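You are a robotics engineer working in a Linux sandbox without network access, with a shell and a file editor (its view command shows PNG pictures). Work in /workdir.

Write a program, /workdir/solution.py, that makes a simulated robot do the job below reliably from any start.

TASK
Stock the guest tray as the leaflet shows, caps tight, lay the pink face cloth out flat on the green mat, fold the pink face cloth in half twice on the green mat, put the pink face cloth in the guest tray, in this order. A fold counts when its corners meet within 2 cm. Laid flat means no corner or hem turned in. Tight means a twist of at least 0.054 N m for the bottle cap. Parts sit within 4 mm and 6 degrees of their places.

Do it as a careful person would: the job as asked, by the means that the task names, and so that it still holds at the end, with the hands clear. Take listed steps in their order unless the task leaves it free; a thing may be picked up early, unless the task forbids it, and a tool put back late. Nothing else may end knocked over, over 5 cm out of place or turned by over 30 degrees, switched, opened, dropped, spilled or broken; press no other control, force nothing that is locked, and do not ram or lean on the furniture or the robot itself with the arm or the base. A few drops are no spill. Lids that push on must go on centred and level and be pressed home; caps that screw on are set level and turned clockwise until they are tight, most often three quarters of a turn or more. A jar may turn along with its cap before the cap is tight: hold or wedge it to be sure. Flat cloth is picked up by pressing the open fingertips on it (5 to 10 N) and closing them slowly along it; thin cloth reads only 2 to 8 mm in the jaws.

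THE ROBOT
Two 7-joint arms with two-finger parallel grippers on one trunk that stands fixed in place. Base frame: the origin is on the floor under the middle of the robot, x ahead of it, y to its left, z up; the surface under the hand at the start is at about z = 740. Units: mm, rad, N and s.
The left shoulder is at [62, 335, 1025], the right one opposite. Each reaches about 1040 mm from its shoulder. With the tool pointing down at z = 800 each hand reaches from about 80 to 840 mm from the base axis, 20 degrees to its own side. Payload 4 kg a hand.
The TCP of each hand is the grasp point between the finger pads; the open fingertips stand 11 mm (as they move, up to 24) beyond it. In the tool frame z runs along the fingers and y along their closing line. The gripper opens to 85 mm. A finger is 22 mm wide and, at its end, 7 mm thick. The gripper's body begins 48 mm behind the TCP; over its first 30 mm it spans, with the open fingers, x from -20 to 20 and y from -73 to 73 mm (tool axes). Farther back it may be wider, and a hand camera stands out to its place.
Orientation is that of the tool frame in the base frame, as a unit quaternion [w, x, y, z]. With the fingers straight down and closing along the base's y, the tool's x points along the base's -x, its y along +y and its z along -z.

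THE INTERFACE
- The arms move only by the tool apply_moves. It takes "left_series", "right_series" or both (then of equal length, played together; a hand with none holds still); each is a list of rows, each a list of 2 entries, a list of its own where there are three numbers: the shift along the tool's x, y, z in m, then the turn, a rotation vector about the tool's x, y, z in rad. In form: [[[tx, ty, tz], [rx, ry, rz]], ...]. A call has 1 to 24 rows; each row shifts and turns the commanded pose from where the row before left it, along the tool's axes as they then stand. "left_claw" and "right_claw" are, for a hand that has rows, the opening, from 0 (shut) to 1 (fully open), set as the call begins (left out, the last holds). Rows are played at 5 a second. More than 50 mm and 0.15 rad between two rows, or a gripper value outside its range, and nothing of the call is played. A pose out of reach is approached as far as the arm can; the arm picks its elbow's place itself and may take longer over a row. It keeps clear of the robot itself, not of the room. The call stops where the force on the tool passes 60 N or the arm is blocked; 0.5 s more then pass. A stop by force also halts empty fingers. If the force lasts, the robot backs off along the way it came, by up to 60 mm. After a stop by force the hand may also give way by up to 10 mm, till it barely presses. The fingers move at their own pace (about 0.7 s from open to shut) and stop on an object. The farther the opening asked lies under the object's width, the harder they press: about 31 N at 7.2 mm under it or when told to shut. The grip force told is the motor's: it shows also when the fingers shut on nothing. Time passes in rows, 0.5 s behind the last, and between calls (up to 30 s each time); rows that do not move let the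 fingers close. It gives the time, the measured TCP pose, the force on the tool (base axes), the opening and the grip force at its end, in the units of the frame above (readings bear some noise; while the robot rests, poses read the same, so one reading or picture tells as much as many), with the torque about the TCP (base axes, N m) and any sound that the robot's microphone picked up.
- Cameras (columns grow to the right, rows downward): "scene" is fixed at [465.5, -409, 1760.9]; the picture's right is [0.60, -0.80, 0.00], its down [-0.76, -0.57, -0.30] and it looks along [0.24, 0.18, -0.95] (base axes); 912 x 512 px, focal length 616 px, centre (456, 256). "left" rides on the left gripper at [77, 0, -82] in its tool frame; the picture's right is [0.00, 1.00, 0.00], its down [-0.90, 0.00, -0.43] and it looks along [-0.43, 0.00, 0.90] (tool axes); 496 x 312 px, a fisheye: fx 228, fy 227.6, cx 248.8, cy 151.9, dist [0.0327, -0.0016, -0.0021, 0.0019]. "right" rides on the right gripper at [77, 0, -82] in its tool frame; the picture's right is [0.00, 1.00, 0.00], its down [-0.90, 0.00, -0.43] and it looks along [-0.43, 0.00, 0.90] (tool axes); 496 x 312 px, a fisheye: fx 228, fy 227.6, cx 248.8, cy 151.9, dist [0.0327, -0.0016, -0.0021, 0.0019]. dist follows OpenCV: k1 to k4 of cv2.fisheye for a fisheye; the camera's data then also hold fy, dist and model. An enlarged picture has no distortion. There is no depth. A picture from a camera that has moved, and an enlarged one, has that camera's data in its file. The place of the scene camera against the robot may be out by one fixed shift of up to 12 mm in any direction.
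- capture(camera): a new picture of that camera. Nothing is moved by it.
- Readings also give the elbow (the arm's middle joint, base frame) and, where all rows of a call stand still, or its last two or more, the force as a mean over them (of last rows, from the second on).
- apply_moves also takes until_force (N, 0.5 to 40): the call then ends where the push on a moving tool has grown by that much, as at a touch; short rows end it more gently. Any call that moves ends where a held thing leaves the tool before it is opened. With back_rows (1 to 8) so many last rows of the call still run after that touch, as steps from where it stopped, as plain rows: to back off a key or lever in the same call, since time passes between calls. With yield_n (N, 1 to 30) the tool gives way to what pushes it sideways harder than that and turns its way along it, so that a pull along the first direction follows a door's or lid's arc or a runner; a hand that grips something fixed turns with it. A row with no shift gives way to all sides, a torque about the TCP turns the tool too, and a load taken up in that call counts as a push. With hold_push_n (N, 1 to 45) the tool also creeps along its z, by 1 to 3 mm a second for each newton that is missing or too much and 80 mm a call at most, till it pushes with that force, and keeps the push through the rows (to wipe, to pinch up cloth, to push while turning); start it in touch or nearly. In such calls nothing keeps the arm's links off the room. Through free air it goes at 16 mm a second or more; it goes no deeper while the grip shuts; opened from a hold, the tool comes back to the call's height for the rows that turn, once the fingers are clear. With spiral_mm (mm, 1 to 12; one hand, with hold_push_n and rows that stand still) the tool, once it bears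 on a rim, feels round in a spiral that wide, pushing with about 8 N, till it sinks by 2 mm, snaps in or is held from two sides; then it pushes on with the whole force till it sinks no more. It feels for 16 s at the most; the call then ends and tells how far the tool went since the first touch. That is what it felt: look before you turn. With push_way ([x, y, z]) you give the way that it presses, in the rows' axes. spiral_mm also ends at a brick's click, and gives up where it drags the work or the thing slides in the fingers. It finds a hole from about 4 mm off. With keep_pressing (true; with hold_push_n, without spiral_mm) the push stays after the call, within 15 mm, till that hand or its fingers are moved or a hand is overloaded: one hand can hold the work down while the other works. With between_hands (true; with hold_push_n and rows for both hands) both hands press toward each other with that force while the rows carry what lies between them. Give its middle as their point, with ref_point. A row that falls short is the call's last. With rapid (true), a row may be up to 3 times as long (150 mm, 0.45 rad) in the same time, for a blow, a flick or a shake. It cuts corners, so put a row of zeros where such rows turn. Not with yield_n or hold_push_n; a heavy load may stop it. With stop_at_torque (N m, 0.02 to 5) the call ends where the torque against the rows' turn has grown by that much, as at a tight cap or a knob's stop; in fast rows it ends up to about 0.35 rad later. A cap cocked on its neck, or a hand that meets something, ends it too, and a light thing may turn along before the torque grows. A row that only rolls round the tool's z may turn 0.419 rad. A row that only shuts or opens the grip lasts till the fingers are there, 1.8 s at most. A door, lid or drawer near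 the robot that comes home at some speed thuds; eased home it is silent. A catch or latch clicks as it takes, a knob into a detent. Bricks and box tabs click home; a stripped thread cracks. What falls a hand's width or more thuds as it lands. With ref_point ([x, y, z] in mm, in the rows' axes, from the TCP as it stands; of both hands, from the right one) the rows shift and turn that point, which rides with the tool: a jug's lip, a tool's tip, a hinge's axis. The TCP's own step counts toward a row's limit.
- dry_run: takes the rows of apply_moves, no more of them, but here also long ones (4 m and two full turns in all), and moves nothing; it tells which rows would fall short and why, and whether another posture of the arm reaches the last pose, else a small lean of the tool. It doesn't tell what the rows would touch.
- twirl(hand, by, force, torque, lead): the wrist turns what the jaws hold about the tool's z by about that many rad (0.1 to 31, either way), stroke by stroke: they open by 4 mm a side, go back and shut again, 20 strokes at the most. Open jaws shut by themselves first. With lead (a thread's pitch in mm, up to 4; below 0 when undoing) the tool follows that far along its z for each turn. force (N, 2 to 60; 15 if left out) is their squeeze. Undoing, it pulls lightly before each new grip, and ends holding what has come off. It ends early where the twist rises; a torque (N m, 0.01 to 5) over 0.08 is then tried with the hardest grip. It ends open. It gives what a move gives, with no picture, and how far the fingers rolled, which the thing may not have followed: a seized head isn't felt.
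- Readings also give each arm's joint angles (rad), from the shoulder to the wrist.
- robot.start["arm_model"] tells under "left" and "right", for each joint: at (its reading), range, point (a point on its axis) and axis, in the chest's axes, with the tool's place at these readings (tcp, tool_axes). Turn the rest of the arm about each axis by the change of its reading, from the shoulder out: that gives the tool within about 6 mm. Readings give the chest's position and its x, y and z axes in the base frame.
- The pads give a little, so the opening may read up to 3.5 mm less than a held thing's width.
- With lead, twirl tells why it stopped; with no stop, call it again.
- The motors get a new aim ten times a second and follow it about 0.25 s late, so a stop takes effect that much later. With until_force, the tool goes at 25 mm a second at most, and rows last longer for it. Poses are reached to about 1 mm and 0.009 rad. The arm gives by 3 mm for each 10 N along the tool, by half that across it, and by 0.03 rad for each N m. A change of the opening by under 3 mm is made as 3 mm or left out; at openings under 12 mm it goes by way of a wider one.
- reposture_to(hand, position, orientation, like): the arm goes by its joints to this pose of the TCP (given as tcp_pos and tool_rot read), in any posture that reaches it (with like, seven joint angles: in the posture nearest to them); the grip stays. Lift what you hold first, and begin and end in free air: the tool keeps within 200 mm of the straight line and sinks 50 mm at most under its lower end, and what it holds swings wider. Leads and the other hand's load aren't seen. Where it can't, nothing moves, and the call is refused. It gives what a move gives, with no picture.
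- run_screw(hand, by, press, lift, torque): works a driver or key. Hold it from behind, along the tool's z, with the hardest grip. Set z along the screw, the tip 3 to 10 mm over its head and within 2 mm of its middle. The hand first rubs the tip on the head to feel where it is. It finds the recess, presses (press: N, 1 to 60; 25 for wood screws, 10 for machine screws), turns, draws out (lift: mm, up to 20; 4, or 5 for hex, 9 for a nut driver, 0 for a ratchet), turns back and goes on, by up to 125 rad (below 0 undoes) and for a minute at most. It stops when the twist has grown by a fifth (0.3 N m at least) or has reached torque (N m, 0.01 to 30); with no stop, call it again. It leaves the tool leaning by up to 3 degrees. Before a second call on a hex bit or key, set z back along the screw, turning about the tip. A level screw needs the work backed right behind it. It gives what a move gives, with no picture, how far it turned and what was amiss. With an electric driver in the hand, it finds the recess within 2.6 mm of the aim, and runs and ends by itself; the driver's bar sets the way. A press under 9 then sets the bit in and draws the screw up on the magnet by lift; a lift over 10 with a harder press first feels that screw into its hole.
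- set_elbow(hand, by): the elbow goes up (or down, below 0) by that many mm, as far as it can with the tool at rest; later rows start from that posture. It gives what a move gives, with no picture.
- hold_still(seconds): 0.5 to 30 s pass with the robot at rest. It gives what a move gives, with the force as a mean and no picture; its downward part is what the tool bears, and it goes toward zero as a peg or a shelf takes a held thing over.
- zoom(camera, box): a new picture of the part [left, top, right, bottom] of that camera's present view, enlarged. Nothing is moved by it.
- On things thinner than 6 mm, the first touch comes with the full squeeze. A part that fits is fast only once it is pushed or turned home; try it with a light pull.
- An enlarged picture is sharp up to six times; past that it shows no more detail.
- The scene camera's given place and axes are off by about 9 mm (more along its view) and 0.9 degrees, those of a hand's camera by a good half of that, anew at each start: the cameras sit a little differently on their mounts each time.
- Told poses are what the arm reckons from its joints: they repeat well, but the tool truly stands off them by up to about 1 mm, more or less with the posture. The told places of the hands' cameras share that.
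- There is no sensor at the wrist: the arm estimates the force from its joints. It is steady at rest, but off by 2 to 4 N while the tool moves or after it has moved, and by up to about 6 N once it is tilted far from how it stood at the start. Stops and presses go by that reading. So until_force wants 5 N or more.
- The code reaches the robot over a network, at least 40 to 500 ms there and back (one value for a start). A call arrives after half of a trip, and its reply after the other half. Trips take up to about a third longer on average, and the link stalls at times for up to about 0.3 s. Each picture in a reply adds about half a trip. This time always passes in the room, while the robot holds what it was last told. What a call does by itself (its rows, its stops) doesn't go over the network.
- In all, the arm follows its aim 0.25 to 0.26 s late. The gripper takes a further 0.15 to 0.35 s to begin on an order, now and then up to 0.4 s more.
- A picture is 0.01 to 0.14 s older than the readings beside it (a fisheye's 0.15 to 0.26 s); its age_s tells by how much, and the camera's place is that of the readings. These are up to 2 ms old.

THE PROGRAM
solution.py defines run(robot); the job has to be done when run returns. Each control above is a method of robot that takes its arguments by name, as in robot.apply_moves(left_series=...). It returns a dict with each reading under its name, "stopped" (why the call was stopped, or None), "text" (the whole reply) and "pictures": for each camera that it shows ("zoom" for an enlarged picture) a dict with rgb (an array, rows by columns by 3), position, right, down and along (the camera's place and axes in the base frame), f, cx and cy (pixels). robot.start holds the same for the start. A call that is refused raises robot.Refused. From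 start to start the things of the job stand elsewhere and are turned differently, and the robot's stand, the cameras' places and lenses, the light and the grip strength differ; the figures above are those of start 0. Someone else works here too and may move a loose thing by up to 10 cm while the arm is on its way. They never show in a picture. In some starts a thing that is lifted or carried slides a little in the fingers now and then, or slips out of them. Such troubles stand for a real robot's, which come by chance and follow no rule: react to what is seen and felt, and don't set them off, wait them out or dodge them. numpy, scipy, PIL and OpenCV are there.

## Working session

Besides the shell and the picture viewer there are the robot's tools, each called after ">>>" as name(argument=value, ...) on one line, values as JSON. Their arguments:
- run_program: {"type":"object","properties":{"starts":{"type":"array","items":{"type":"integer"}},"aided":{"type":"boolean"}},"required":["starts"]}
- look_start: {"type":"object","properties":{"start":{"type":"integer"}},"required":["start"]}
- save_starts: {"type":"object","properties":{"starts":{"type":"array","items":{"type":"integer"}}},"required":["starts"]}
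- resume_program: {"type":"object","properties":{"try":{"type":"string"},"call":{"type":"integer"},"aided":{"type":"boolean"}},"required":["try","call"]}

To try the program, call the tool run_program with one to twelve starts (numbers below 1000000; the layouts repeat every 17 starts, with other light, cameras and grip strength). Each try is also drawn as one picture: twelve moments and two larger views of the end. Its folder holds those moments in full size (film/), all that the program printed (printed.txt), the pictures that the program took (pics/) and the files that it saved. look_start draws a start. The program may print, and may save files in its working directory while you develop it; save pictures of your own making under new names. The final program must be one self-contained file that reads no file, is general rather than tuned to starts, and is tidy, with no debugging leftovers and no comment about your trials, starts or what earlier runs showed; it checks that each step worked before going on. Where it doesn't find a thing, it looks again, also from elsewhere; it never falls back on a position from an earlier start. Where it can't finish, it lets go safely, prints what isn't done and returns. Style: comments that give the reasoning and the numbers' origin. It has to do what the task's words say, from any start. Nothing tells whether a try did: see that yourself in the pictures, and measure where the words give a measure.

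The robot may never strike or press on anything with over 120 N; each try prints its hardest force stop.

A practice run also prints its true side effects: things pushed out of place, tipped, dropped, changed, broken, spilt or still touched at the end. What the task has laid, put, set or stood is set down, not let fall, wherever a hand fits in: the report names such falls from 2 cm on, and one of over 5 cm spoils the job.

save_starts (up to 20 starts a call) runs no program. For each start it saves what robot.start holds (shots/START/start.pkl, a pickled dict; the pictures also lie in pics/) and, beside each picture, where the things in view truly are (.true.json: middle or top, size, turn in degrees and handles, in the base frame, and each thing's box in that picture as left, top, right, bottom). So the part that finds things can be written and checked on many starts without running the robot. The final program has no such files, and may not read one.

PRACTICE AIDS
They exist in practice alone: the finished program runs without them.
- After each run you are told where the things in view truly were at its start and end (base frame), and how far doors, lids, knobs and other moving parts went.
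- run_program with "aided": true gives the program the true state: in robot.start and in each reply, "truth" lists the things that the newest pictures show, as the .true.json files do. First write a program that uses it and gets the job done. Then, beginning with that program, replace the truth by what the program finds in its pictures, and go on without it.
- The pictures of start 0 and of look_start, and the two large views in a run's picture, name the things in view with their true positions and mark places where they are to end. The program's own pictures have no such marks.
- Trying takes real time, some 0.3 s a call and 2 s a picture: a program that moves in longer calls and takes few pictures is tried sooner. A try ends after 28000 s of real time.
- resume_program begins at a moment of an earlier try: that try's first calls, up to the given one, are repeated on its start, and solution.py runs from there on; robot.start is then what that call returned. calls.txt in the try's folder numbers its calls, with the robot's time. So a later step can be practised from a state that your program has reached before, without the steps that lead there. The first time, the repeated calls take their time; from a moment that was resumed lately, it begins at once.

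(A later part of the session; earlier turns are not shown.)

```bash
cd /workdir; cat dev/m6_run.py; cat dev/m9_dev.py
```

```text
# ---------------------------------------------------------------- the job

STEPS = {'stock': 'stocking the tray', 'flat': 'laying the cloth flat',
         'fold': 'folding the cloth', 'stow': 'putting the cloth in the tray'}


def let_go_safely(worker):
    """Lowers whatever a hand still holds till it bears, opens, and lifts the hand clear."""
    arms = worker.arms
    for hand in HANDS:
        arms.resync(hand)
        if arms.now[hand + '_grip_force'] > 5 and arms.width(hand) > 0.5:
            arms.go(hand, shifted(arms.aim[hand], z=TABLE + 10 - arms.aim[hand][2]), 25, until_force=6)
        arms.stay([hand], 3, opening=arms.width(hand) + 12)
        arms.go(hand, leaned(hand, shifted(arms.aim[hand], z=max(Worker.OVER + 40 - arms.aim[hand][2], 0))), 100)


def run(robot):
    worker = Folder(robot)
    try:
        worker.survey()
        worker.stock()
        worker.do_cloth()
        worker.check_stock()
        worker.park('right')
        print('Done.')
    except (Trouble, robot.Refused) as trouble:
        undone = [text for step, text in STEPS.items() if step not in worker.done]
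        print(f'Stopped: {trouble}. Not done: {", ".join(undone) or "the last check"}.')
        let_go_safely(worker)

# ---------------------------------------------------------------- development only
import time
T0 = time.time(); LIMIT = [1150]
def log(*a):
    def f(x):
        if isinstance(x, np.ndarray): return str(np.round(x, 1).tolist())
        if isinstance(x, float): return f'{x:.2f}'
        return str(x)
    open('log.txt', 'a').write(' '.join(f(x) for x in a) + '\n')
def trace(s, name, args):
    r = s.now
    if r['clock'] > LIMIT[0]: LIMIT[0] = 1e9; raise Trouble('time limit of development')
    extra = [l[:170] for l in r['text'].split('\n') if not l.startswith(('left_', 'right_', 'chest', 'clock', 'left joints', 'right joints', 'stops so far', 'hardest press'))]
    hs = [h for h in HANDS if h + '_series' in args or args.get('hand') == h] or ['right']
    opt = {k: v for k, v in args.items() if 'series' not in k and 'claw' not in k and k != 'hand'}
    for h in hs:
        open('trace.txt', 'a').write(f"[{time.time()-T0:.0f}/{r['clock']}] {name[:5]} {h[0]} {np.round(s.measured(h),1).tolist()} F {r[h+'_force']} Tz {r[h+'_torque'][2]} w {r[h+'_gripper_width']} {r[h+'_grip_force']} E {np.round(r[h+'_elbow']).astype(int).tolist()} {opt or ''} {extra if extra and h==hs[0] else ''}\n")
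    if extra: log('  !', r['clock'], extra)
def truth(r, name):
    return [t for t in r.get('truth', []) if t['name'] == name]
_sc = []
def peek(robot, p=(630, -115, 760), half=220, tag=''):
    if not _sc: _sc.append(robot.start.get('pictures', {}).get('scene') or robot.capture(camera='scene')['pictures']['scene'])
    c = _sc[0]
    d = np.array(p, float) - c['position']; z = d @ c['along']
    u = c['cx'] + c['f'] * (d @ c['right']) / z; v = c['cy'] + c['f'] * (d @ c['down']) / z; k = c['f'] * half / z
    r = robot.zoom(camera='scene', box=[int(max(0, u - k)), int(max(0, v - k * .8)), int(min(912, u + k)), int(min(512, v + k * .8))])
    for t in truth(r, 'pink face cloth'):
        log('cloth', tag, t['own_corners'], t['top_z'], t['lies_open'])
        return np.array(t['own_corners'])
TRUTH = {}
CLOTH = []
def note_truth(r):
    TRUTH.clear()
    for t in r.get('truth', []): TRUTH.setdefault(t['name'], []).append(t)
    for t in truth(r, 'pink face cloth') if CLOTH else []: log('  true', t['own_corners'], t['top_z'], t['lies_open'])
_n = [0]
def draw(plan, tag, lines=(), dots=(), text=''):
    k = max(1, int(round(480 / plan.rgb.shape[0])))
    im = np.clip(plan.rgb * (130 / max(30, plan.grey[plan.seen].mean() if plan.seen.any() else 30)), 0, 255).astype(np.uint8)
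    im = cv2.resize(im, None, fx=k, fy=k)
    px = lambda p: np.round((plan.index(p) + .5) * k - .5).astype(np.int32)
    cols = [(0, 255, 255), (255, 255, 0), (255, 0, 0), (0, 0, 255)]
    for i, l in enumerate(lines): cv2.polylines(im, [px(np.array(l))], True, cols[i % 4], 1)
    for i, ds in enumerate(dots):
        for d in ds: cv2.circle(im, tuple(px(d[:2]).tolist()), 4 + 2 * i, cols[(i + 1) % 4], 1)
    im = np.ascontiguousarray(im.transpose(1, 0, 2)[::-1, ::-1])
    _n[0] += 1
    cv2.putText(im, f'{_n[0]} {tag} {text}', (3, 26), 0, .45, (255, 255, 255), 1)
    cv2.imwrite(f'v{_n[0]:03d}_{tag}.png', im[..., ::-1])
def true_corners():
    return np.array(TRUTH['pink face cloth'][0]['own_corners']) if 'pink face cloth' in TRUTH else np.zeros((4, 3))
def keep(shape, tag='k'):
    import pickle
    pickle.dump((dict(shape.plan.view.picture), shape.plan.view.place, shape.plan.view.axes, shape.plan.origin, shape.plan.rgb.shape, shape.plan.z, true_corners()), open(f'{tag}{_n[0]:03d}.pkl', 'wb'))
def spy(w):
    if 'truth' not in w.arms.now and 'truth' not in w.arms.robot.start: return np.zeros((4, 3))
    if not _sc: _sc.append(w.arms.robot.capture(camera='scene')['pictures']['scene'])
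    c = _sc[0]
    d = np.array((*w.room.bed, 760), float) - c['position']; z = d @ c['along']
    u = c['cx'] + c['f'] * (d @ c['right']) / z; v = c['cy'] + c['f'] * (d @ c['down']) / z; k = c['f'] * 230 / z
    note_truth(w.arms.robot.zoom(camera='scene', box=[int(max(0, u - k)), int(max(0, v - k * .9)), int(min(912, u + k)), int(min(512, v + k * .9))]))
    return true_corners()
def show(w, shape):
    c = true_corners()
    hems = shape.hems()
    draw(shape.plan, 'cloth', [shape.outline] + [[a.xy, b.xy] for _, a, b in hems[:1]], [[k.xy for k in shape.corners()], c], ' '.join(f'{h[0]:.2f}' for h in hems[:4])); keep(shape)
    if c.any():
        c = c[np.argsort(c[:, 2])]; d = np.linalg.norm(c[:, None, :2] - c[:, :2], axis=2)
        log('C', w.arms.now['clock'], np.round(c[0]), np.round(c[1:] - c[0]), 'spread', d.max())
def mark(w, tag, shape=None):
    import pickle
    log('MARK', tag, w.arms.now['clock'])
    a = w.arms
    st = dict(room={k: (('T', v.middle, v.yaw) if isinstance(v, Tray) else v) for k, v in w.room.__dict__.items()}, fix=w.eyes.fix, aim=a.aim, adrift=a.adrift, wall=a.wall, topped=a.topped,
              seated=w.seated, capped=w.capped, home=w.tray_home and (w.tray_home.middle, w.tray_home.yaw), clock=a.now['clock'], outline=shape and shape.outline[::3], z=shape and shape.plan.z)
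    if st['room']['heap'] is not None: st['room']['heap'] = st['room']['heap'][::4]
    pickle.dump(st, open(f"mark_{tag}_{a.now['clock']:.0f}.pkl", 'wb'))
def revive(robot):
    import pickle, base64, types
    sts = pickle.loads(base64.b64decode(STATES))
    st = min(sts, key=lambda s: abs(s['clock'] - robot.start['clock']) + dist(tcp(s['aim']['right']), robot.start['right_tcp_pos']))
    w = Folder(robot); a = w.arms
    w.room.__dict__.update({k: (Tray(v[1], v[2]) if isinstance(v, tuple) and isinstance(v[0], str) else v) for k, v in st['room'].items()})
    w.eyes.fix, a.aim, a.adrift, a.wall, a.topped, w.seated, w.capped = (st[k] for k in ('fix', 'aim', 'adrift', 'wall', 'topped', 'seated', 'capped'))
    w.tray_home = st['home'] and Tray(*st['home'])
    log('revived', st['clock'], robot.start['clock'])
    return w, (None if st['outline'] is None else Shape(types.SimpleNamespace(z=st['z']), st['outline']))
ORD = []
def rel(w, stage, shape):
    c = true_corners()
    if not c.any(): return
    if stage == 0:
        box = shape.box(w.ahead()); ORD[:] = [int(np.argmin(np.linalg.norm(c[:, :2] - box[i], axis=1))) for i in (2, 3, 0, 1)]; return
    c = c[ORD]; lead = getattr(w, 'lead', 90) if stage == 3 else 90; F = np.column_stack([way(lead), way(lead - 90)])
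    d = np.linalg.norm(c[:, None, :2] - c[:, :2], axis=2)
    if stage == 1: log('X F1 L', (c[1] - c[0])[:2], 'R', (c[2] - c[3])[:2])
    else: log('X', stage, np.round((c[1:, :2] - c[0, :2]) @ F).astype(int).tolist(), 'z', (c[:, 2] - 740).astype(int).tolist(), 'spread', round(d.max()))
```

```bash
cd /workdir; cat dev/m1_motion.py
```

```text
import cv2
import numpy as np
from scipy import ndimage
from scipy.optimize import least_squares
from scipy.spatial.transform import Rotation

# Lengths are in mm and angles in degrees, all in the base frame.

# ---------------------------------------------------------------- geometry

HANDS = ('left', 'right')
TABLE = 740.0       # the counter's height, as the task gives it; contacts are felt, not assumed
SHOULDER = {'left': np.array([60.0, 330.0, 1025.0]), 'right': np.array([60.0, -330.0, 1025.0])}
TIP = 24.0          # the shut fingertips stand this far beyond the TCP
WRIST = 309.5       # wrist centre behind the TCP, from arm_model
REACH = (290.0, 718.0)  # shoulder to wrist; the links allow 244 to 735, the ends are kept spare


def unit(v):
    return np.asarray(v, float) / (np.linalg.norm(v) + 1e-12)


def way(angle):
    return np.array([np.cos(np.radians(angle)), np.sin(np.radians(angle))])


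def heading(v):
    return float(np.degrees(np.arctan2(v[1], v[0])))


def wrap(angle, period=360.0):
    return (angle + period / 2) % period - period / 2


def perp(v):
    """The vector turned a quarter turn anticlockwise."""
    return np.array([-v[1], v[0]])


def spin(angle):
    return np.column_stack([way(angle), perp(way(angle))])


def dist(a, b):
    return float(np.linalg.norm(np.asarray(a, float) - b))


def pose(xy, z, yaw, lean=(0.0, 0.0)):
    """A hand's pose as six numbers that can be blended linearly.

    xy and z place the shut fingertips. yaw is the heading of the camera's side of the hand; it
    is never wrapped, so a blend cannot cross the wrist's end stop, which lies where the camera
    points back along the arm. lean tips the fingers from straight down toward its direction.
    """
    return np.array([xy[0], xy[1], z, yaw, lean[0], lean[1]], float)


def shifted(p, xy=(0.0, 0.0), z=0.0):
    return p + np.array([xy[0], xy[1], z, 0.0, 0.0, 0.0])


def axes(p):
    lean = Rotation.from_rotvec(np.radians([p[5], -p[4], 0.0])).as_matrix()
    c, s = way(p[3])
    return lean @ np.array([[c, s, 0.0], [s, -c, 0.0], [0.0, 0.0, -1.0]])


def tcp(p):
    return p[:3] - TIP * axes(p)[:, 2]


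def pose_of(position, matrix, near_yaw):
    z = matrix[:, 2]
    lean = unit(z[:2]) * np.degrees(np.arctan2(np.hypot(z[0], z[1]), -z[2]))
    upright = Rotation.from_rotvec(np.radians([-lean[1], lean[0], 0.0])).as_matrix() @ matrix
    tip = position + TIP * z
    return pose(tip, tip[2], near_yaw + wrap(heading(upright[:, 0]) - near_yaw), lean)


def tip_rise(opening):
    """How far the tips draw back as the jaws open: they swing on 57 mm links, 13 mm in all."""
    return 56.9 - np.sqrt(57.15 ** 2 - (opening / 2 - 5.2) ** 2)


def touching(p, opening):
    """The pose moved so that the lowest edges of the open fingertips are where its point was."""
    x, _, z = axes(p).T
    return p + np.append(z * tip_rise(opening) + x * 11 * np.clip(x[2] / 0.1, -1, 1), np.zeros(3))


def hand_balls(p, opening):
    """Balls (centres, radii) that wrap the hand, measured from pictures of it."""
    half = opening / 2
    balls = [(0, 0, -75, 30), (84, 0, -98, 22), (55, 0, -115, 15),      # palm, camera, its stalk
             (-40, 0, -92, 22), (-40, 0, -118, 22), (0, 0, -310, 55)]   # box on the back, wrist
    balls += [(0, 0, z, 41) for z in range(-115, -290, -40)]
    for side in (-1, 1):
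        balls += [(0, side * (half + 3), 10 - tip_rise(opening), 12),
                  (0, side * (half + 8), -15 - tip_rise(opening), 16),
                  (0, side * (30 + 0.5 * half), -52, 25), (0, side * 42, -82, 25),
                  (57, side * 24, -152, 28)]                            # sensor head
    balls = np.array(balls, float)
    return tcp(p) + balls[:, :3] @ axes(p).T, balls[:, 3]


def hand_gap(a, b, opening=40.0):
    (ca, ra), (cb, rb) = hand_balls(a, opening), hand_balls(b, opening)
    return float((np.linalg.norm(ca[:, None] - cb, axis=2) - ra[:, None] - rb).min())


def arm_heading(hand, p):
    return heading(p[:2] - SHOULDER[hand][:2])


def wrist(p):
    return p[:3] - (TIP + WRIST) * axes(p)[:, 2]


def stretch(hand, p):
    return dist(wrist(p), SHOULDER[hand])


def arm_gap(left, right):
    """How far, seen from above, either wrist keeps from the line of the other arm."""
    gaps = []
    for own, other, shoulder in ((left, right, SHOULDER['right']), (right, left, SHOULDER['left'])):
        arm, point = (wrist(other) - shoulder)[:2], (wrist(own) - shoulder)[:2]
        gaps.append(dist(point, arm * np.clip(point @ arm / (arm @ arm), 0, 1)))
    return min(gaps)


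def reachable(hand, p):
    return (REACH[0] <= stretch(hand, p) <= REACH[1]
            and abs(p[3] - arm_heading(hand, p)) <= 150)    # the wrist's stop is at 175


def leaned(hand, p):
    """The pose, leaning outward along the arm just as much as its reach asks."""
    p = p.copy()
    for _ in range(70):
        if stretch(hand, p) <= REACH[1]:
            break
        p[4:] += way(arm_heading(hand, p))
    return p


# ---------------------------------------------------------------- moving

class Trouble(Exception):
    """A step cannot be done; the text tells which."""


class Arms:
    """Plays absolute poses as the relative rows that apply_moves takes."""

    ROW_TIME, ROW_SHIFT, ROW_TURN, ROWS = 0.2, 48.0, 0.145, 24   # just inside the limits

    def __init__(self, robot):
        self.robot = robot
        self.now = robot.start
        self.aim = {h: pose((0, 0), 0, self.wrist_yaw(h)) for h in HANDS}
        self.aim = {h: self.measured(h) for h in HANDS}
        self.adrift = set()     # hands whose commanded pose is only roughly known after a contact
        self.wall = (way(-90), 590.0)   # normal and offset; taken to be close until it is seen
        self.topped = None      # where the right elbow was when it was last raised

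    def wrist_yaw(self, hand):
        """The yaw to within a fraction of a turn, from the last joint, to fix its winding."""
        last = np.degrees(self.now[hand + '_joint angles'][6])
        return arm_heading(hand, self.now[hand + '_tcp_pos']) + (last if hand == 'right' else -last)

    def measured(self, hand):
        w, x, y, z = self.now[hand + '_tool_rot']
        return pose_of(np.array(self.now[hand + '_tcp_pos'], float),
                       Rotation.from_quat([x, y, z, w]).as_matrix(), self.aim[hand][3])

    def width(self, hand):
        return self.now[hand + '_gripper_width']

    def force(self, hand):
        return np.array(self.now.get(hand + '_mean force', self.now[hand + '_force']), float)

    def call(self, name, **args):
        self.now = getattr(self.robot, name)(**args)
        trace(self, name, args)  #DEV
        return self.now

    def resync(self, hand):
        self.aim[hand] = self.measured(hand)

    def mind_elbow(self, goal):
        """Raises the right elbow if the next move might take it to the wall, of which the arm knows nothing.

        The elbow is 72 thick. It drifts to the right by 0.8 for each degree of an anticlockwise
        roll, and follows the hand by about half.
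        """
        normal, offset = self.wall
        step, elbow = goal - self.aim['right'], self.now['right_elbow']
        drift = 0.9 * max(step[3], 0) + 0.6 * max(normal @ step[:2], 0) + 0.15 * np.linalg.norm(step[:3]) + dist(step[4:], 0)
        if offset - normal @ elbow[:2] < 100 + drift and (self.topped is None or dist(elbow, self.topped) > 25):
            self.topped = self.call('set_elbow', hand='right', by=150)['right_elbow']

    def play(self, tracks, opening=None, **options):
        """Plays lists of poses, one a row. Returns why the motion ended early, or None."""
        count = len(next(iter(tracks.values())))
        calls = -(-count // self.ROWS)
        if 'right' in tracks:
            yaws = [self.aim['right'][3]] + [p[3] for p in tracks['right']]
            calls = max(calls, int(np.ceil(np.maximum(np.diff(yaws), 0).sum() / 95)))
        for part in np.array_split(np.arange(count), calls):
            args = dict(options)
            if 'right' in tracks and not options:
                self.mind_elbow(tracks['right'][part[-1]])
            for hand, track in tracks.items():
                rows, last = [], self.aim[hand]
                for p in (track[i] for i in part):
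                    turn = Rotation.from_matrix(axes(last).T @ axes(p)).as_rotvec()
                    shift = axes(last).T @ (tcp(p) - tcp(last)) / 1000
                    rows.append([shift.tolist(), turn.tolist()])
                    last = p
                args[hand + '_series'] = rows
                if opening is not None:
                    args[hand + '_claw'] = min(1.0, opening / 85.0)
            reply = self.call('apply_moves', **args)
            short = any(dist(self.measured(h)[:4], track[part[-1]][:4]) > 5 for h, track in tracks.items())
            cut = reply['stopped'] or ('out of reach' if short and 'out of reach' in reply['text'] else None)
            for hand, track in tracks.items():
                self.aim[hand] = track[part[-1]].copy()
                pushed = bool(cut) or 'hold_push_n' in options or 'yield_n' in options
                moved = dist(track[0][:3], track[part[-1]][:3]) > 5
                if pushed or (hand in self.adrift and moved):
                    self.resync(hand)
                    (self.adrift.add if pushed else self.adrift.discard)(hand)
            if cut:
                return cut
        return None

    def glide(self, paths, speed=220.0, opening=None, **options):
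        """Moves hands together through their waypoints, easing in and out."""
        knots = {h: np.vstack([self.aim[h], np.atleast_2d(path)]) for h, path in paths.items()}
        legs = np.full(len(next(iter(knots.values()))) - 1, 1e-6)       # rows for each leg
        for k in knots.values():
            for i, (a, b) in enumerate(zip(k[:-1], k[1:])):
                turn = np.radians(np.hypot(b[3] - a[3], dist(a[4:], b[4:])))
                shift = dist(a[:3], b[:3])
                legs[i] = max(legs[i], shift / (speed * self.ROW_TIME), turn / self.ROW_TURN,
                              (shift + TIP * turn) / self.ROW_SHIFT)
        marks = np.concatenate([[0.0], np.cumsum(legs)])
        count = int(np.ceil(marks[-1])) + (2 if marks[-1] > 1 else 0)
        while True:
            pace = np.minimum(1.0, np.minimum(np.arange(count) + 1, count - np.arange(count)) / 2.5)
            at = np.cumsum(pace) / pace.sum() * marks[-1]
            tracks = {h: np.column_stack([np.interp(at, marks, k[:, i]) for i in range(6)])
                      for h, k in knots.items()}
            if all(self.fits(self.aim[h], track) for h, track in tracks.items()):
                return self.play(tracks, opening, **options)
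            count += 1

    def fits(self, last, track):
        for p in track:
            turn = Rotation.from_matrix(axes(last).T @ axes(p)).magnitude()
            if turn > self.ROW_TURN + 0.003 or dist(tcp(p), tcp(last)) > self.ROW_SHIFT + 1:
                return False
            last = p
        return True

    def go(self, hand, path, speed=220.0, opening=None, **options):
        return self.glide({hand: path}, speed, opening, **options)

    def stay(self, hands, rows=1, opening=None, **options):
        """Rows without motion: for the fingers, a press, or a steady force reading."""
        return self.play({h: [self.aim[h]] * rows for h in hands}, opening, **options)

    def screw(self, hand, by, press):
        """Turns a hand clockwise about its own axis under a steady press.

        Rows of more than about 8 degrees would be made up by swinging the elbow.
        """
        count = int(np.ceil(by / 8.0))
        for part in np.array_split(np.arange(count), -(-count // self.ROWS)):
            rows = [[[0, 0, 0], [0, 0, np.radians(by) / count]]] * len(part)
            reply = self.call('apply_moves', **{hand + '_series': rows}, hold_push_n=press, keep_pressing=True)
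            self.aim[hand][3] -= by * len(part) / count / (2 if reply['stopped'] else 1)
            self.resync(hand)
            if reply['stopped']:
                break
```

```bash
cd /workdir; cat dev/m2_vision.py dev/m2b_find.py
```

```text
# ---------------------------------------------------------------- pictures

CAMERA_AT = np.array([77.0, 0.0, -82.0])    # a hand's camera in the tool frame


class View:
    """A picture with its camera. fix is the mount's error: a shift and a turn in camera axes."""

    def __init__(self, picture, fix):
        self.picture = picture
        self.rgb = picture['rgb']
        told = np.column_stack([picture['right'], picture['down'], picture['along']])
        self.place = np.asarray(picture['position'], float) + told @ fix[:3]
        self.axes = told @ Rotation.from_rotvec(np.radians(fix[3:])).as_matrix()
        self.focal = np.array([picture['f'], picture.get('fy', picture['f'])])
        self.centre = np.array([picture['cx'], picture['cy']]) - 0.5    # pixel 0 spans 0 to 1
        self.fisheye = picture.get('model') == 'fisheye'

    def bend(self, angle):
        k, t = self.picture['dist'], angle ** 2
        return angle * (1 + t * (k[0] + t * (k[1] + t * (k[2] + t * k[3]))))

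    def pixel(self, points):
        d = (np.asarray(points, float) - self.place) @ self.axes
        if self.fisheye:
            r = np.hypot(d[..., 0], d[..., 1]) + 1e-9
            scale = self.bend(np.minimum(np.arctan2(r, d[..., 2]), 1.5)) / r
        else:
            scale = 1 / np.maximum(d[..., 2], 1e-3)
        return self.centre + self.focal * d[..., :2] * scale[..., None]

    def ray(self, pixels):
        d = (np.asarray(pixels, float) - self.centre) / self.focal
        if self.fisheye:
            r = np.hypot(d[..., 0], d[..., 1]) + 1e-9
            angle = r.copy()
            for _ in range(6):
                angle = angle + (r - self.bend(angle))
            d = d * (np.tan(angle) / r)[..., None]
        return np.concatenate([d, np.ones_like(d[..., :1])], -1) @ self.axes.T

    def ground(self, pixels, z):
        """Where the pixels' rays meet the level z."""
        ray = self.ray(pixels)
        return self.place[:2] + ray[..., :2] * ((z - self.place[2]) / ray[..., 2:])

    def lifted(self, xy, seen_at, truly_at):
        """Where points that were mapped at one level lie if they truly are at another."""
        share = (self.place[2] - truly_at) / (self.place[2] - seen_at)
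        return self.place[:2] + (np.asarray(xy) - self.place[:2]) * share

    def sample(self, points, image=None):
        uv = self.pixel(points).astype(np.float32)
        flat = uv.reshape(len(uv), -1, 2)
        out = cv2.remap(self.rgb if image is None else image, flat, None, cv2.INTER_LINEAR)
        return out.reshape(uv.shape[:-1] + out.shape[2:])


def at_level(xy, z):
    xy = np.asarray(xy, float)
    return np.concatenate([xy, np.broadcast_to(z, xy.shape[:-1])[..., None]], -1)


def chroma(rgb):
    """log(red / green) and log(blue / green): these change little with light and shade."""
    logs = np.log(rgb.astype(np.float32) + 4)
    return logs[..., 0] - logs[..., 1], logs[..., 2] - logs[..., 1]


class Plan:
    """A view redrawn as seen from straight above, true for things at the level z."""

    def __init__(self, view, middle, half, z, step=1.0):
        self.view, self.z, self.step = view, z, step
        self.origin = np.asarray(middle[:2], float) - half
        count = int(2 * half / step) + 1
        self.grid = self.origin + step * np.stack(np.meshgrid(*[np.arange(count)] * 2), -1)
        points = at_level(self.grid, z)
        self.rgb = view.sample(points)
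        self.seen = view.sample(points, np.full(view.rgb.shape[:2], 255, np.uint8)) == 255
        smooth = cv2.GaussianBlur(self.rgb.astype(np.float32), (0, 0), 0.9)
        self.grey = smooth.mean(2)
        self.red, self.blue = chroma(smooth)
        # Wood, tray, orange and greys all lie on one line in chroma; across it the pink cloth
        # reads about +0.32 and the green mat about -0.35.
        self.rosy = self.red + 0.6 * self.blue
        self.warm = self.red - self.blue    # along that line: greys 0, wood 0.3, the tray 0.75
        self.lit = self.seen & (self.grey > 0.25 * np.median(self.grey[self.seen], overwrite_input=True)
                                if self.seen.any() else False)

    def index(self, xy):
        return (np.asarray(xy, float) - self.origin) / self.step

    def value(self, image, xy):
        ij = self.index(xy)
        return ndimage.map_coordinates(image.astype(np.float32), [ij[..., 1], ij[..., 0]], order=1)

    def tidy(self, mask, size):
        """Removes specks, then fills cracks, of about this size."""
        k = cv2.getStructuringElement(cv2.MORPH_ELLIPSE, (int(size / self.step) | 1,) * 2)
        mask = cv2.morphologyEx(mask.astype(np.uint8), cv2.MORPH_OPEN, k)
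        return cv2.morphologyEx(mask, cv2.MORPH_CLOSE, k) > 0

    def outlines(self, mask, least):
        """The outlines of the mask's patches of at least this area, the largest first."""
        found = cv2.findContours(mask.astype(np.uint8), cv2.RETR_EXTERNAL, cv2.CHAIN_APPROX_NONE)[0]
        lines = [self.origin + self.step * c[:, 0].astype(float) for c in found]
        return sorted((c for c in lines if area(c) >= least), key=area, reverse=True)

    def pink(self):
        sure = self.tidy(self.lit & (self.rosy > 0.16) & (self.blue > -0.3), 7)
        if not sure.any():
            return sure
        # The white balance follows what fills the picture, so the cut follows the cloth's own hue.
        cut = np.median(self.rosy[sure]) - 0.17
        near = ndimage.binary_dilation(sure, iterations=int(10 / self.step))
        bright = self.grey > 0.3 * np.percentile(self.grey[sure], 75)      # the black fingers may be tinged too
        return self.tidy(self.lit & near & bright & (self.rosy > cut) & (self.blue > -0.35), 2)

    def green(self):
        return self.tidy(self.lit & (self.rosy < -0.15) & (self.red < -0.06) & (self.blue < 0.05), 3)


def area(outline):
    return abs(cv2.contourArea(np.asarray(outline, np.float32)))


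def evened(outline):
    """The outline anticlockwise, lightly smoothed, with a point every millimetre."""
    if cv2.contourArea(outline.astype(np.float32), True) < 0:
        outline = outline[::-1]
    ring = ndimage.gaussian_filter1d(outline, 1.0, axis=0, mode='wrap')
    ring = np.vstack([ring, ring[:1]])
    along = np.concatenate([[0], np.cumsum(np.linalg.norm(np.diff(ring, axis=0), axis=1))])
    at = np.arange(0, along[-1] - 0.5)
    return np.column_stack([np.interp(at, along, ring[:, i]) for i in (0, 1)])


class Eyes:
    """Takes pictures and keeps each camera's mounting error."""

    def __init__(self, arms):
        self.arms = arms
        self.fix = {camera: np.zeros(6) for camera in HANDS}
        self.models = {}

    def capture(self, camera):
        reply = self.arms.robot.capture(camera=camera)
        note_truth(reply)  #DEV
        self.models[camera] = reply['pictures'][camera]
        return View(self.models[camera], self.fix[camera])

    def lens(self, camera):
        """The camera's whole view as it now stands, for aiming an enlargement; no picture."""
        if camera not in self.models:
            return self.capture(camera)
        p = self.arms.measured(camera)
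        own = axes(p) @ np.array([[0, -0.902, -0.431], [1, 0, 0], [0, -0.431, 0.902]])
        return View(dict(self.models[camera], position=tcp(p) + axes(p) @ CAMERA_AT,
                         right=own[:, 0], down=own[:, 1], along=own[:, 2]), self.fix[camera])

    def close_up(self, camera, middle, half, z):
        """An enlarged picture that takes in the disc of this radius."""
        lens = self.lens(camera)
        ring = lens.pixel(at_level(middle[:2] + half * way(np.arange(0, 360, 15)).T, z))
        size = lens.rgb.shape[1::-1]
        low = np.clip(ring.min(0), 0, np.subtract(size, 24))
        high = np.clip(ring.max(0), low + 24, size)
        reply = self.arms.robot.zoom(camera=camera, box=[int(v) for v in (*low, *high)])
        note_truth(reply)  #DEV
        return View(reply['pictures']['zoom'], self.fix[camera])


def vantage(xy, height, yaw, lean):
    """A pose that puts a hand's camera this high straight above a point."""
    p = pose(xy, 0, yaw, lean * way(yaw))
    p[:3] += at_level(xy, TABLE + height) - (tcp(p) + axes(p) @ CAMERA_AT)
    return p


# ---------------------------------------------------------------- round things

def tones(rgb, blur):
    """Log brightness and the two chromas as channels, weighted so that their edges count alike."""
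    smooth = cv2.GaussianBlur(rgb.astype(np.float32), (0, 0), blur)
    red, blue = chroma(smooth)
    return np.dstack([0.5 * np.log(smooth.mean(2) + 4), 1.5 * red, blue])


def rim_score(plan, radius):
    """For each cell, how clear an edge runs round it at this radius, from 0 to 1."""
    tone = tones(plan.rgb, 0.8 / plan.step)
    gy, gx = np.gradient(tone, plan.step, axis=(0, 1))
    total = np.zeros(tone.shape[:2], np.float32)
    angles = np.arange(0, 360, 15)
    for c, s in way(angles).T:
        across = np.linalg.norm(gx * c + gy * s, axis=2)
        along = np.linalg.norm(gy * c - gx * s, axis=2)
        edge = np.clip((across - along) / 0.05, 0, 1).astype(np.float32) * plan.seen
        shift = np.float32([[1, 0, -c * radius / plan.step], [0, 1, -s * radius / plan.step]])
        total += cv2.warpAffine(edge, shift, total.shape[::-1])
    return total / len(angles)


def fit_circle(view, guess, z, radius, slack=2.5):
    """A level circle's middle, from the edge found along 72 spokes, and the share that agree."""
    spokes = way(np.arange(0, 360, 5)).T
    middle = np.asarray(guess, float)
    for reach in (slack, 1.5):
        radii = radius + np.arange(-reach - 1, reach + 1.01, 0.1)
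        strip = view.sample(at_level(middle + spokes[:, None] * radii[:, None], z))
        tone = tones(cv2.GaussianBlur(strip.astype(np.float32), (0, 0), 2.5, sigmaY=0.5), 0.5)
        slope = np.linalg.norm(np.gradient(tone, 0.1, axis=1), axis=2)[:, 10:-10]
        found = middle + spokes * radii[10:-10][slope.argmax(1)][:, None]
        weight = np.clip(slope.max(1) / 0.08, 0, 1)
        fit = least_squares(lambda c: np.append((np.linalg.norm(found - c[:2], axis=1) - c[2]) * weight,
                                                2 * (c[2] - radius)),
                            [*middle, radius], loss='cauchy', f_scale=0.3)
        middle = fit.x[:2]
    miss = np.abs(np.linalg.norm(found - middle, axis=1) - fit.x[2])
    fit_circle.radius = fit.x[2]  #DEV
    return middle, float(np.mean((miss < 0.6) & (weight > 0.3)))


# ---------------------------------------------------------------- the tray and its parts

# The tray as measured in pictures of it; its x points away from the end with the wells.
TRAY_HALF = np.array([130.0, 93.0])
RIM, BLOCK, FLOOR = TABLE + 20, TABLE + 15, TABLE + 5   # rim's top, wells' top, every bottom
INSIDE, INSIDE_HALF = np.array([34.0, 0.0]), np.array([89.0, 86.0])     # the open part
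# The leaflet's plan: orange shampoo in the small end well, blue lotion next, soap in the big one.
# The radii are those halfway down the wells' 1 mm chamfers.
WELLS = {'shampoo': ((-92.0, 59.0), 15.75), 'lotion': ((-92.0, 7.0), 15.75), 'soap': ((-92.0, -53.0), 22.75)}
# Each part: its diameter and height, and the radius of the disc on its top by which it is found
# (a bottle's white seal, the soap's green label).
PARTS = {'shampoo': (30.0, 70.0, 6.7), 'lotion': (30.0, 70.0, 6.7),
         'soap': (44.0, 24.0, 12.7), 'cap': (23.0, 17.0, 10.9)}


class Tray:
    def __init__(self, middle, yaw):
        self.middle, self.yaw = np.asarray(middle, float), float(yaw)

    def at(self, local):
        return self.middle + np.asarray(local, float) @ spin(self.yaw).T

    def local(self, xy):
        return (np.asarray(xy, float) - self.middle) @ spin(self.yaw)

    def well(self, kind):
        return self.at(WELLS[kind][0])

    def corners(self):
        return self.at(TRAY_HALF * [(1, 1), (-1, 1), (-1, -1), (1, -1)])

    def outside(self, xy):
        """The distance beyond the rim; below zero within it."""
        over = np.abs(self.local(xy)) - TRAY_HALF
        return np.linalg.norm(np.maximum(over, 0), axis=-1) + np.minimum(over.max(-1), 0)


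def find_tray(view, around, half=420.0):
    """The tray's outline, good to a few mm but not yet which end is which, and its score."""
    plan = Plan(view, around, half, RIM - 4, 4.0)
    ground = plan.lit & (np.abs(plan.rosy) < 0.13)
    if ground.sum() < 2000:
        return None, 0.0
    # The tray is about 0.4 warmer than the counter, which fills most of any wide picture; the
    # yellow shirt is warmer still. What is hidden counts neither way.
    warm = plan.warm - np.median(plan.warm[ground & (plan.warm > np.percentile(plan.warm[ground], 30))])
    vote = np.where(plan.lit, np.where((warm > 0.15) & (plan.rosy < 0.13) & (plan.rosy > -0.2), 1.0, -1.0), 0.0)
    vote = np.pad(vote.astype(np.float32), 48)
    cells = 4.0 * np.stack(np.meshgrid(*[np.arange(-48, 49)] * 2), -1)
    best = (0.0, None)
    for yaw in range(0, 180, 3):
        beyond = Tray((0, 0), yaw).outside(cells)
        inner, outer = beyond < 0, (beyond >= 0) & (beyond < 24)
        stencil = (inner / inner.sum() - outer / outer.sum()).astype(np.float32) / 2
        score = cv2.matchTemplate(vote, stencil, cv2.TM_CCORR)
        if score.max() > best[0]:
            best = (float(score.max()), Tray(plan.grid[np.unravel_index(score.argmax(), score.shape)], yaw))
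    return best[1], best[0]


def fit_rim(view, tray):
    """Snaps the tray's outline to where its colour ends. Returns it and the share that agree."""
    spots, normals = [], []
    for axis, side in ((0, 1), (0, -1), (1, 1), (1, -1)):
        normal = side * np.eye(2)[axis]
        for t in np.linspace(-0.9, 0.9, 30):
            spots.append((normal + t * np.eye(2)[1 - axis]) * TRAY_HALF)
            normals.append(normal)
    spots, normals = np.array(spots), np.array(normals)
    for reach in (12.0, 4.0):
        out = normals @ spin(tray.yaw).T
        # A side that faces the camera ends at its foot, any other at its top.
        level = np.where(((view.place[:2] - tray.at(spots)) * out).sum(1) > 0, TABLE, RIM - 1)
        steps = np.arange(-reach - 3, reach + 3.01, 0.25)
        line = tray.at(spots)[:, None] + out[:, None] * steps[:, None]
        strip = view.sample(at_level(line, level[:, None])).astype(np.float32)
        red, blue = chroma(cv2.GaussianBlur(strip, (0, 0), 4, sigmaY=0.6))
        drop = -np.gradient(red - blue, 0.25, axis=1)[:, 12:-12]
        found = line[np.arange(len(line)), 12 + drop.argmax(1)]
        weight = np.clip(drop.max(1) / 0.05, 0, 1)
        fit = least_squares(lambda t: ((Tray(t[:2], t[2]).local(found) - spots) * normals).sum(1) * weight,
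                            [*tray.middle, tray.yaw], loss='cauchy', f_scale=1.0)
        tray = Tray(fit.x[:2], fit.x[2])
    return tray, float(np.mean((np.abs(fit.fun) < 2.5) & (weight > 0.5)))


def find_circle(view, guess, z, radius, within):
    """The clearest circle of this size near the guess, or None."""
    plan = Plan(view, guess, radius + within + 3, z, 0.5)
    score = rim_score(plan, radius) * (np.linalg.norm(plan.grid - guess, axis=2) <= within)
    if score.max() < 0.5:
        return None
    best = ndimage.gaussian_filter(score, 1.5)
    middle, agree = fit_circle(view, plan.grid[np.unravel_index(best.argmax(), best.shape)], z, radius)
    return middle if agree > 0.5 else None


def find_well(view, guess, radius, within):
    """A well's middle, or None. Both edges of the chamfer are fitted: one alone misleads by 0.7 mm."""
    rough = find_circle(view, guess, BLOCK, radius, within)
    if rough is None:
        return None
    plan = Plan(view, rough, radius + 5, BLOCK, 0.125)
    slope = np.linalg.norm(np.gradient(np.log(plan.grey + 4), plan.step), axis=0)
    edge = np.log(ndimage.gaussian_filter(slope, 0.7) + 0.03)
    edge -= ndimage.gaussian_filter(edge, 0.5 / plan.step)      # thin lines count, shadows do not
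    spokes = way(np.arange(0, 360, 5)).T
    shifts = np.stack(np.meshgrid(*[np.arange(-2.4, 2.41, 0.12)] * 2), -1).reshape(-1, 2)
    scores = []
    for r in radius + np.arange(-0.45, 1.0, 0.15):      # wells differ in their play
        rings = np.vstack([rough + spokes * (r + 0.5), view.lifted(rough + spokes * (r - 0.5), BLOCK - 1, BLOCK)])
        scores.append(plan.value(edge, rings + shifts[:, None]).sum(1))
    find_well.r = radius - 0.45 + 0.15 * np.max(scores, 1).argmax()  #DEV
    return rough + shifts[np.max(scores, 0).argmax()]


def find_parts(view, kind, around, half, z=None):
    """Where parts of this kind stand upright, the clearest first."""
    _, height, radius = PARTS[kind]
    z = FLOOR + height if z is None else z
    plan = Plan(view, around, half, z, 0.5 if half < 60 else 0.8)
    score = ndimage.gaussian_filter(rim_score(plan, radius), 0.6 / plan.step)
    peaks = (score == ndimage.maximum_filter(score, int(radius / plan.step))) & (score > 0.6)
    spokes = way(np.arange(0, 360, 10)).T
    found = []
    for guess in plan.grid[peaks][np.argsort(-score[peaks])][:40]:
        (red, blue, grey), (red_out, blue_out, grey_out) = (
            [plan.value(channel, guess + r * spokes) for channel in (plan.red, plan.blue, plan.grey)]
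            for r in (0.75 * radius, radius + 3))
        red, blue, grey = np.median(red), np.median(blue), np.median(grey)
        plain = abs(red) < 0.2 and abs(blue) < 0.27
        if kind == 'lotion':
            fits = plain and np.mean((red_out < red - 0.2) & (blue_out > blue + 0.12)) > 0.35
        elif kind == 'shampoo':
            fits = plain and np.mean((red_out > red + 0.35) & (blue_out < blue - 0.75)) > 0.35
        elif kind == 'soap':
            fits = np.mean((red_out > red + 0.12) & (blue_out > blue + 0.1) & (grey_out > 1.3 * grey)) > 0.7
        else:
            bottle = (blue_out > blue + 0.12) | (red_out > red + 0.45)
            fits = (plain and grey < np.median(plan.grey[plan.seen]) and red - blue < 0.22
                    and (z > RIM + 20 or bottle.mean() < 0.3))
        if fits:
            middle, agree = fit_circle(view, guess, z, radius)
            if agree > 0.6 and all(dist(middle, other) > 2 * radius for other in found):
                found.append(middle)
    return found


def find_label(sightings, kind):
    """The heading of a standing bottle's label, or None. It is 140 degrees wide and 22 to 46 up.

    sightings are views from all round, each with the bottle's place as that view shows it.
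    """
    around = np.arange(360.0)
    steps, counts = np.zeros(360), np.zeros(360)
    for view, xy in sightings:
        wall = np.array([at_level(xy + PARTS['lotion'][0] / 2 * way(around).T, TABLE + z) for z in range(25, 45)])
        # White stands out in the colour that the bottle lacks; the upper quartile skips the print.
        white = np.log(np.percentile(view.sample(wall)[..., 0 if kind == 'lotion' else 2], 75, axis=0) + 4)
        facing = np.abs(wrap(around - heading(view.place[:2] - xy))) < 50
        steps += facing * (np.roll(white, -3) - np.roll(white, 3))
        counts += facing
    steps = ndimage.gaussian_filter1d(steps / np.maximum(counts, 1), 2.0, mode='wrap')
    score = np.roll(steps, 70) - np.roll(steps, -70)
    if score.max() < 0.35:
        return None
    # Each edge is placed by itself; their mean is free of any error in the label's width.
    near = score.argmax() + np.arange(-14, 15)
    edges = [np.maximum(sign * steps[(near - sign * 70) % 360], 0) ** 3 for sign in (1, -1)]
    return float(np.mean([near @ edge / edge.sum() for edge in edges if edge.max() > 0.15 ** 3]) % 360)


def border(points, facing, spread):
    """The straight side of a patch that faces about this way, as (normal, offset)."""
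    sides = []
    for angle in np.arange(facing - spread, facing + spread + 0.1, 0.5):
        reach = points @ way(angle)
        offset = np.percentile(reach, 99.8)
        sides.append((np.sum(reach > offset - 8), angle, offset))
    _, angle, offset = max(sides)
    return way(angle), offset
```

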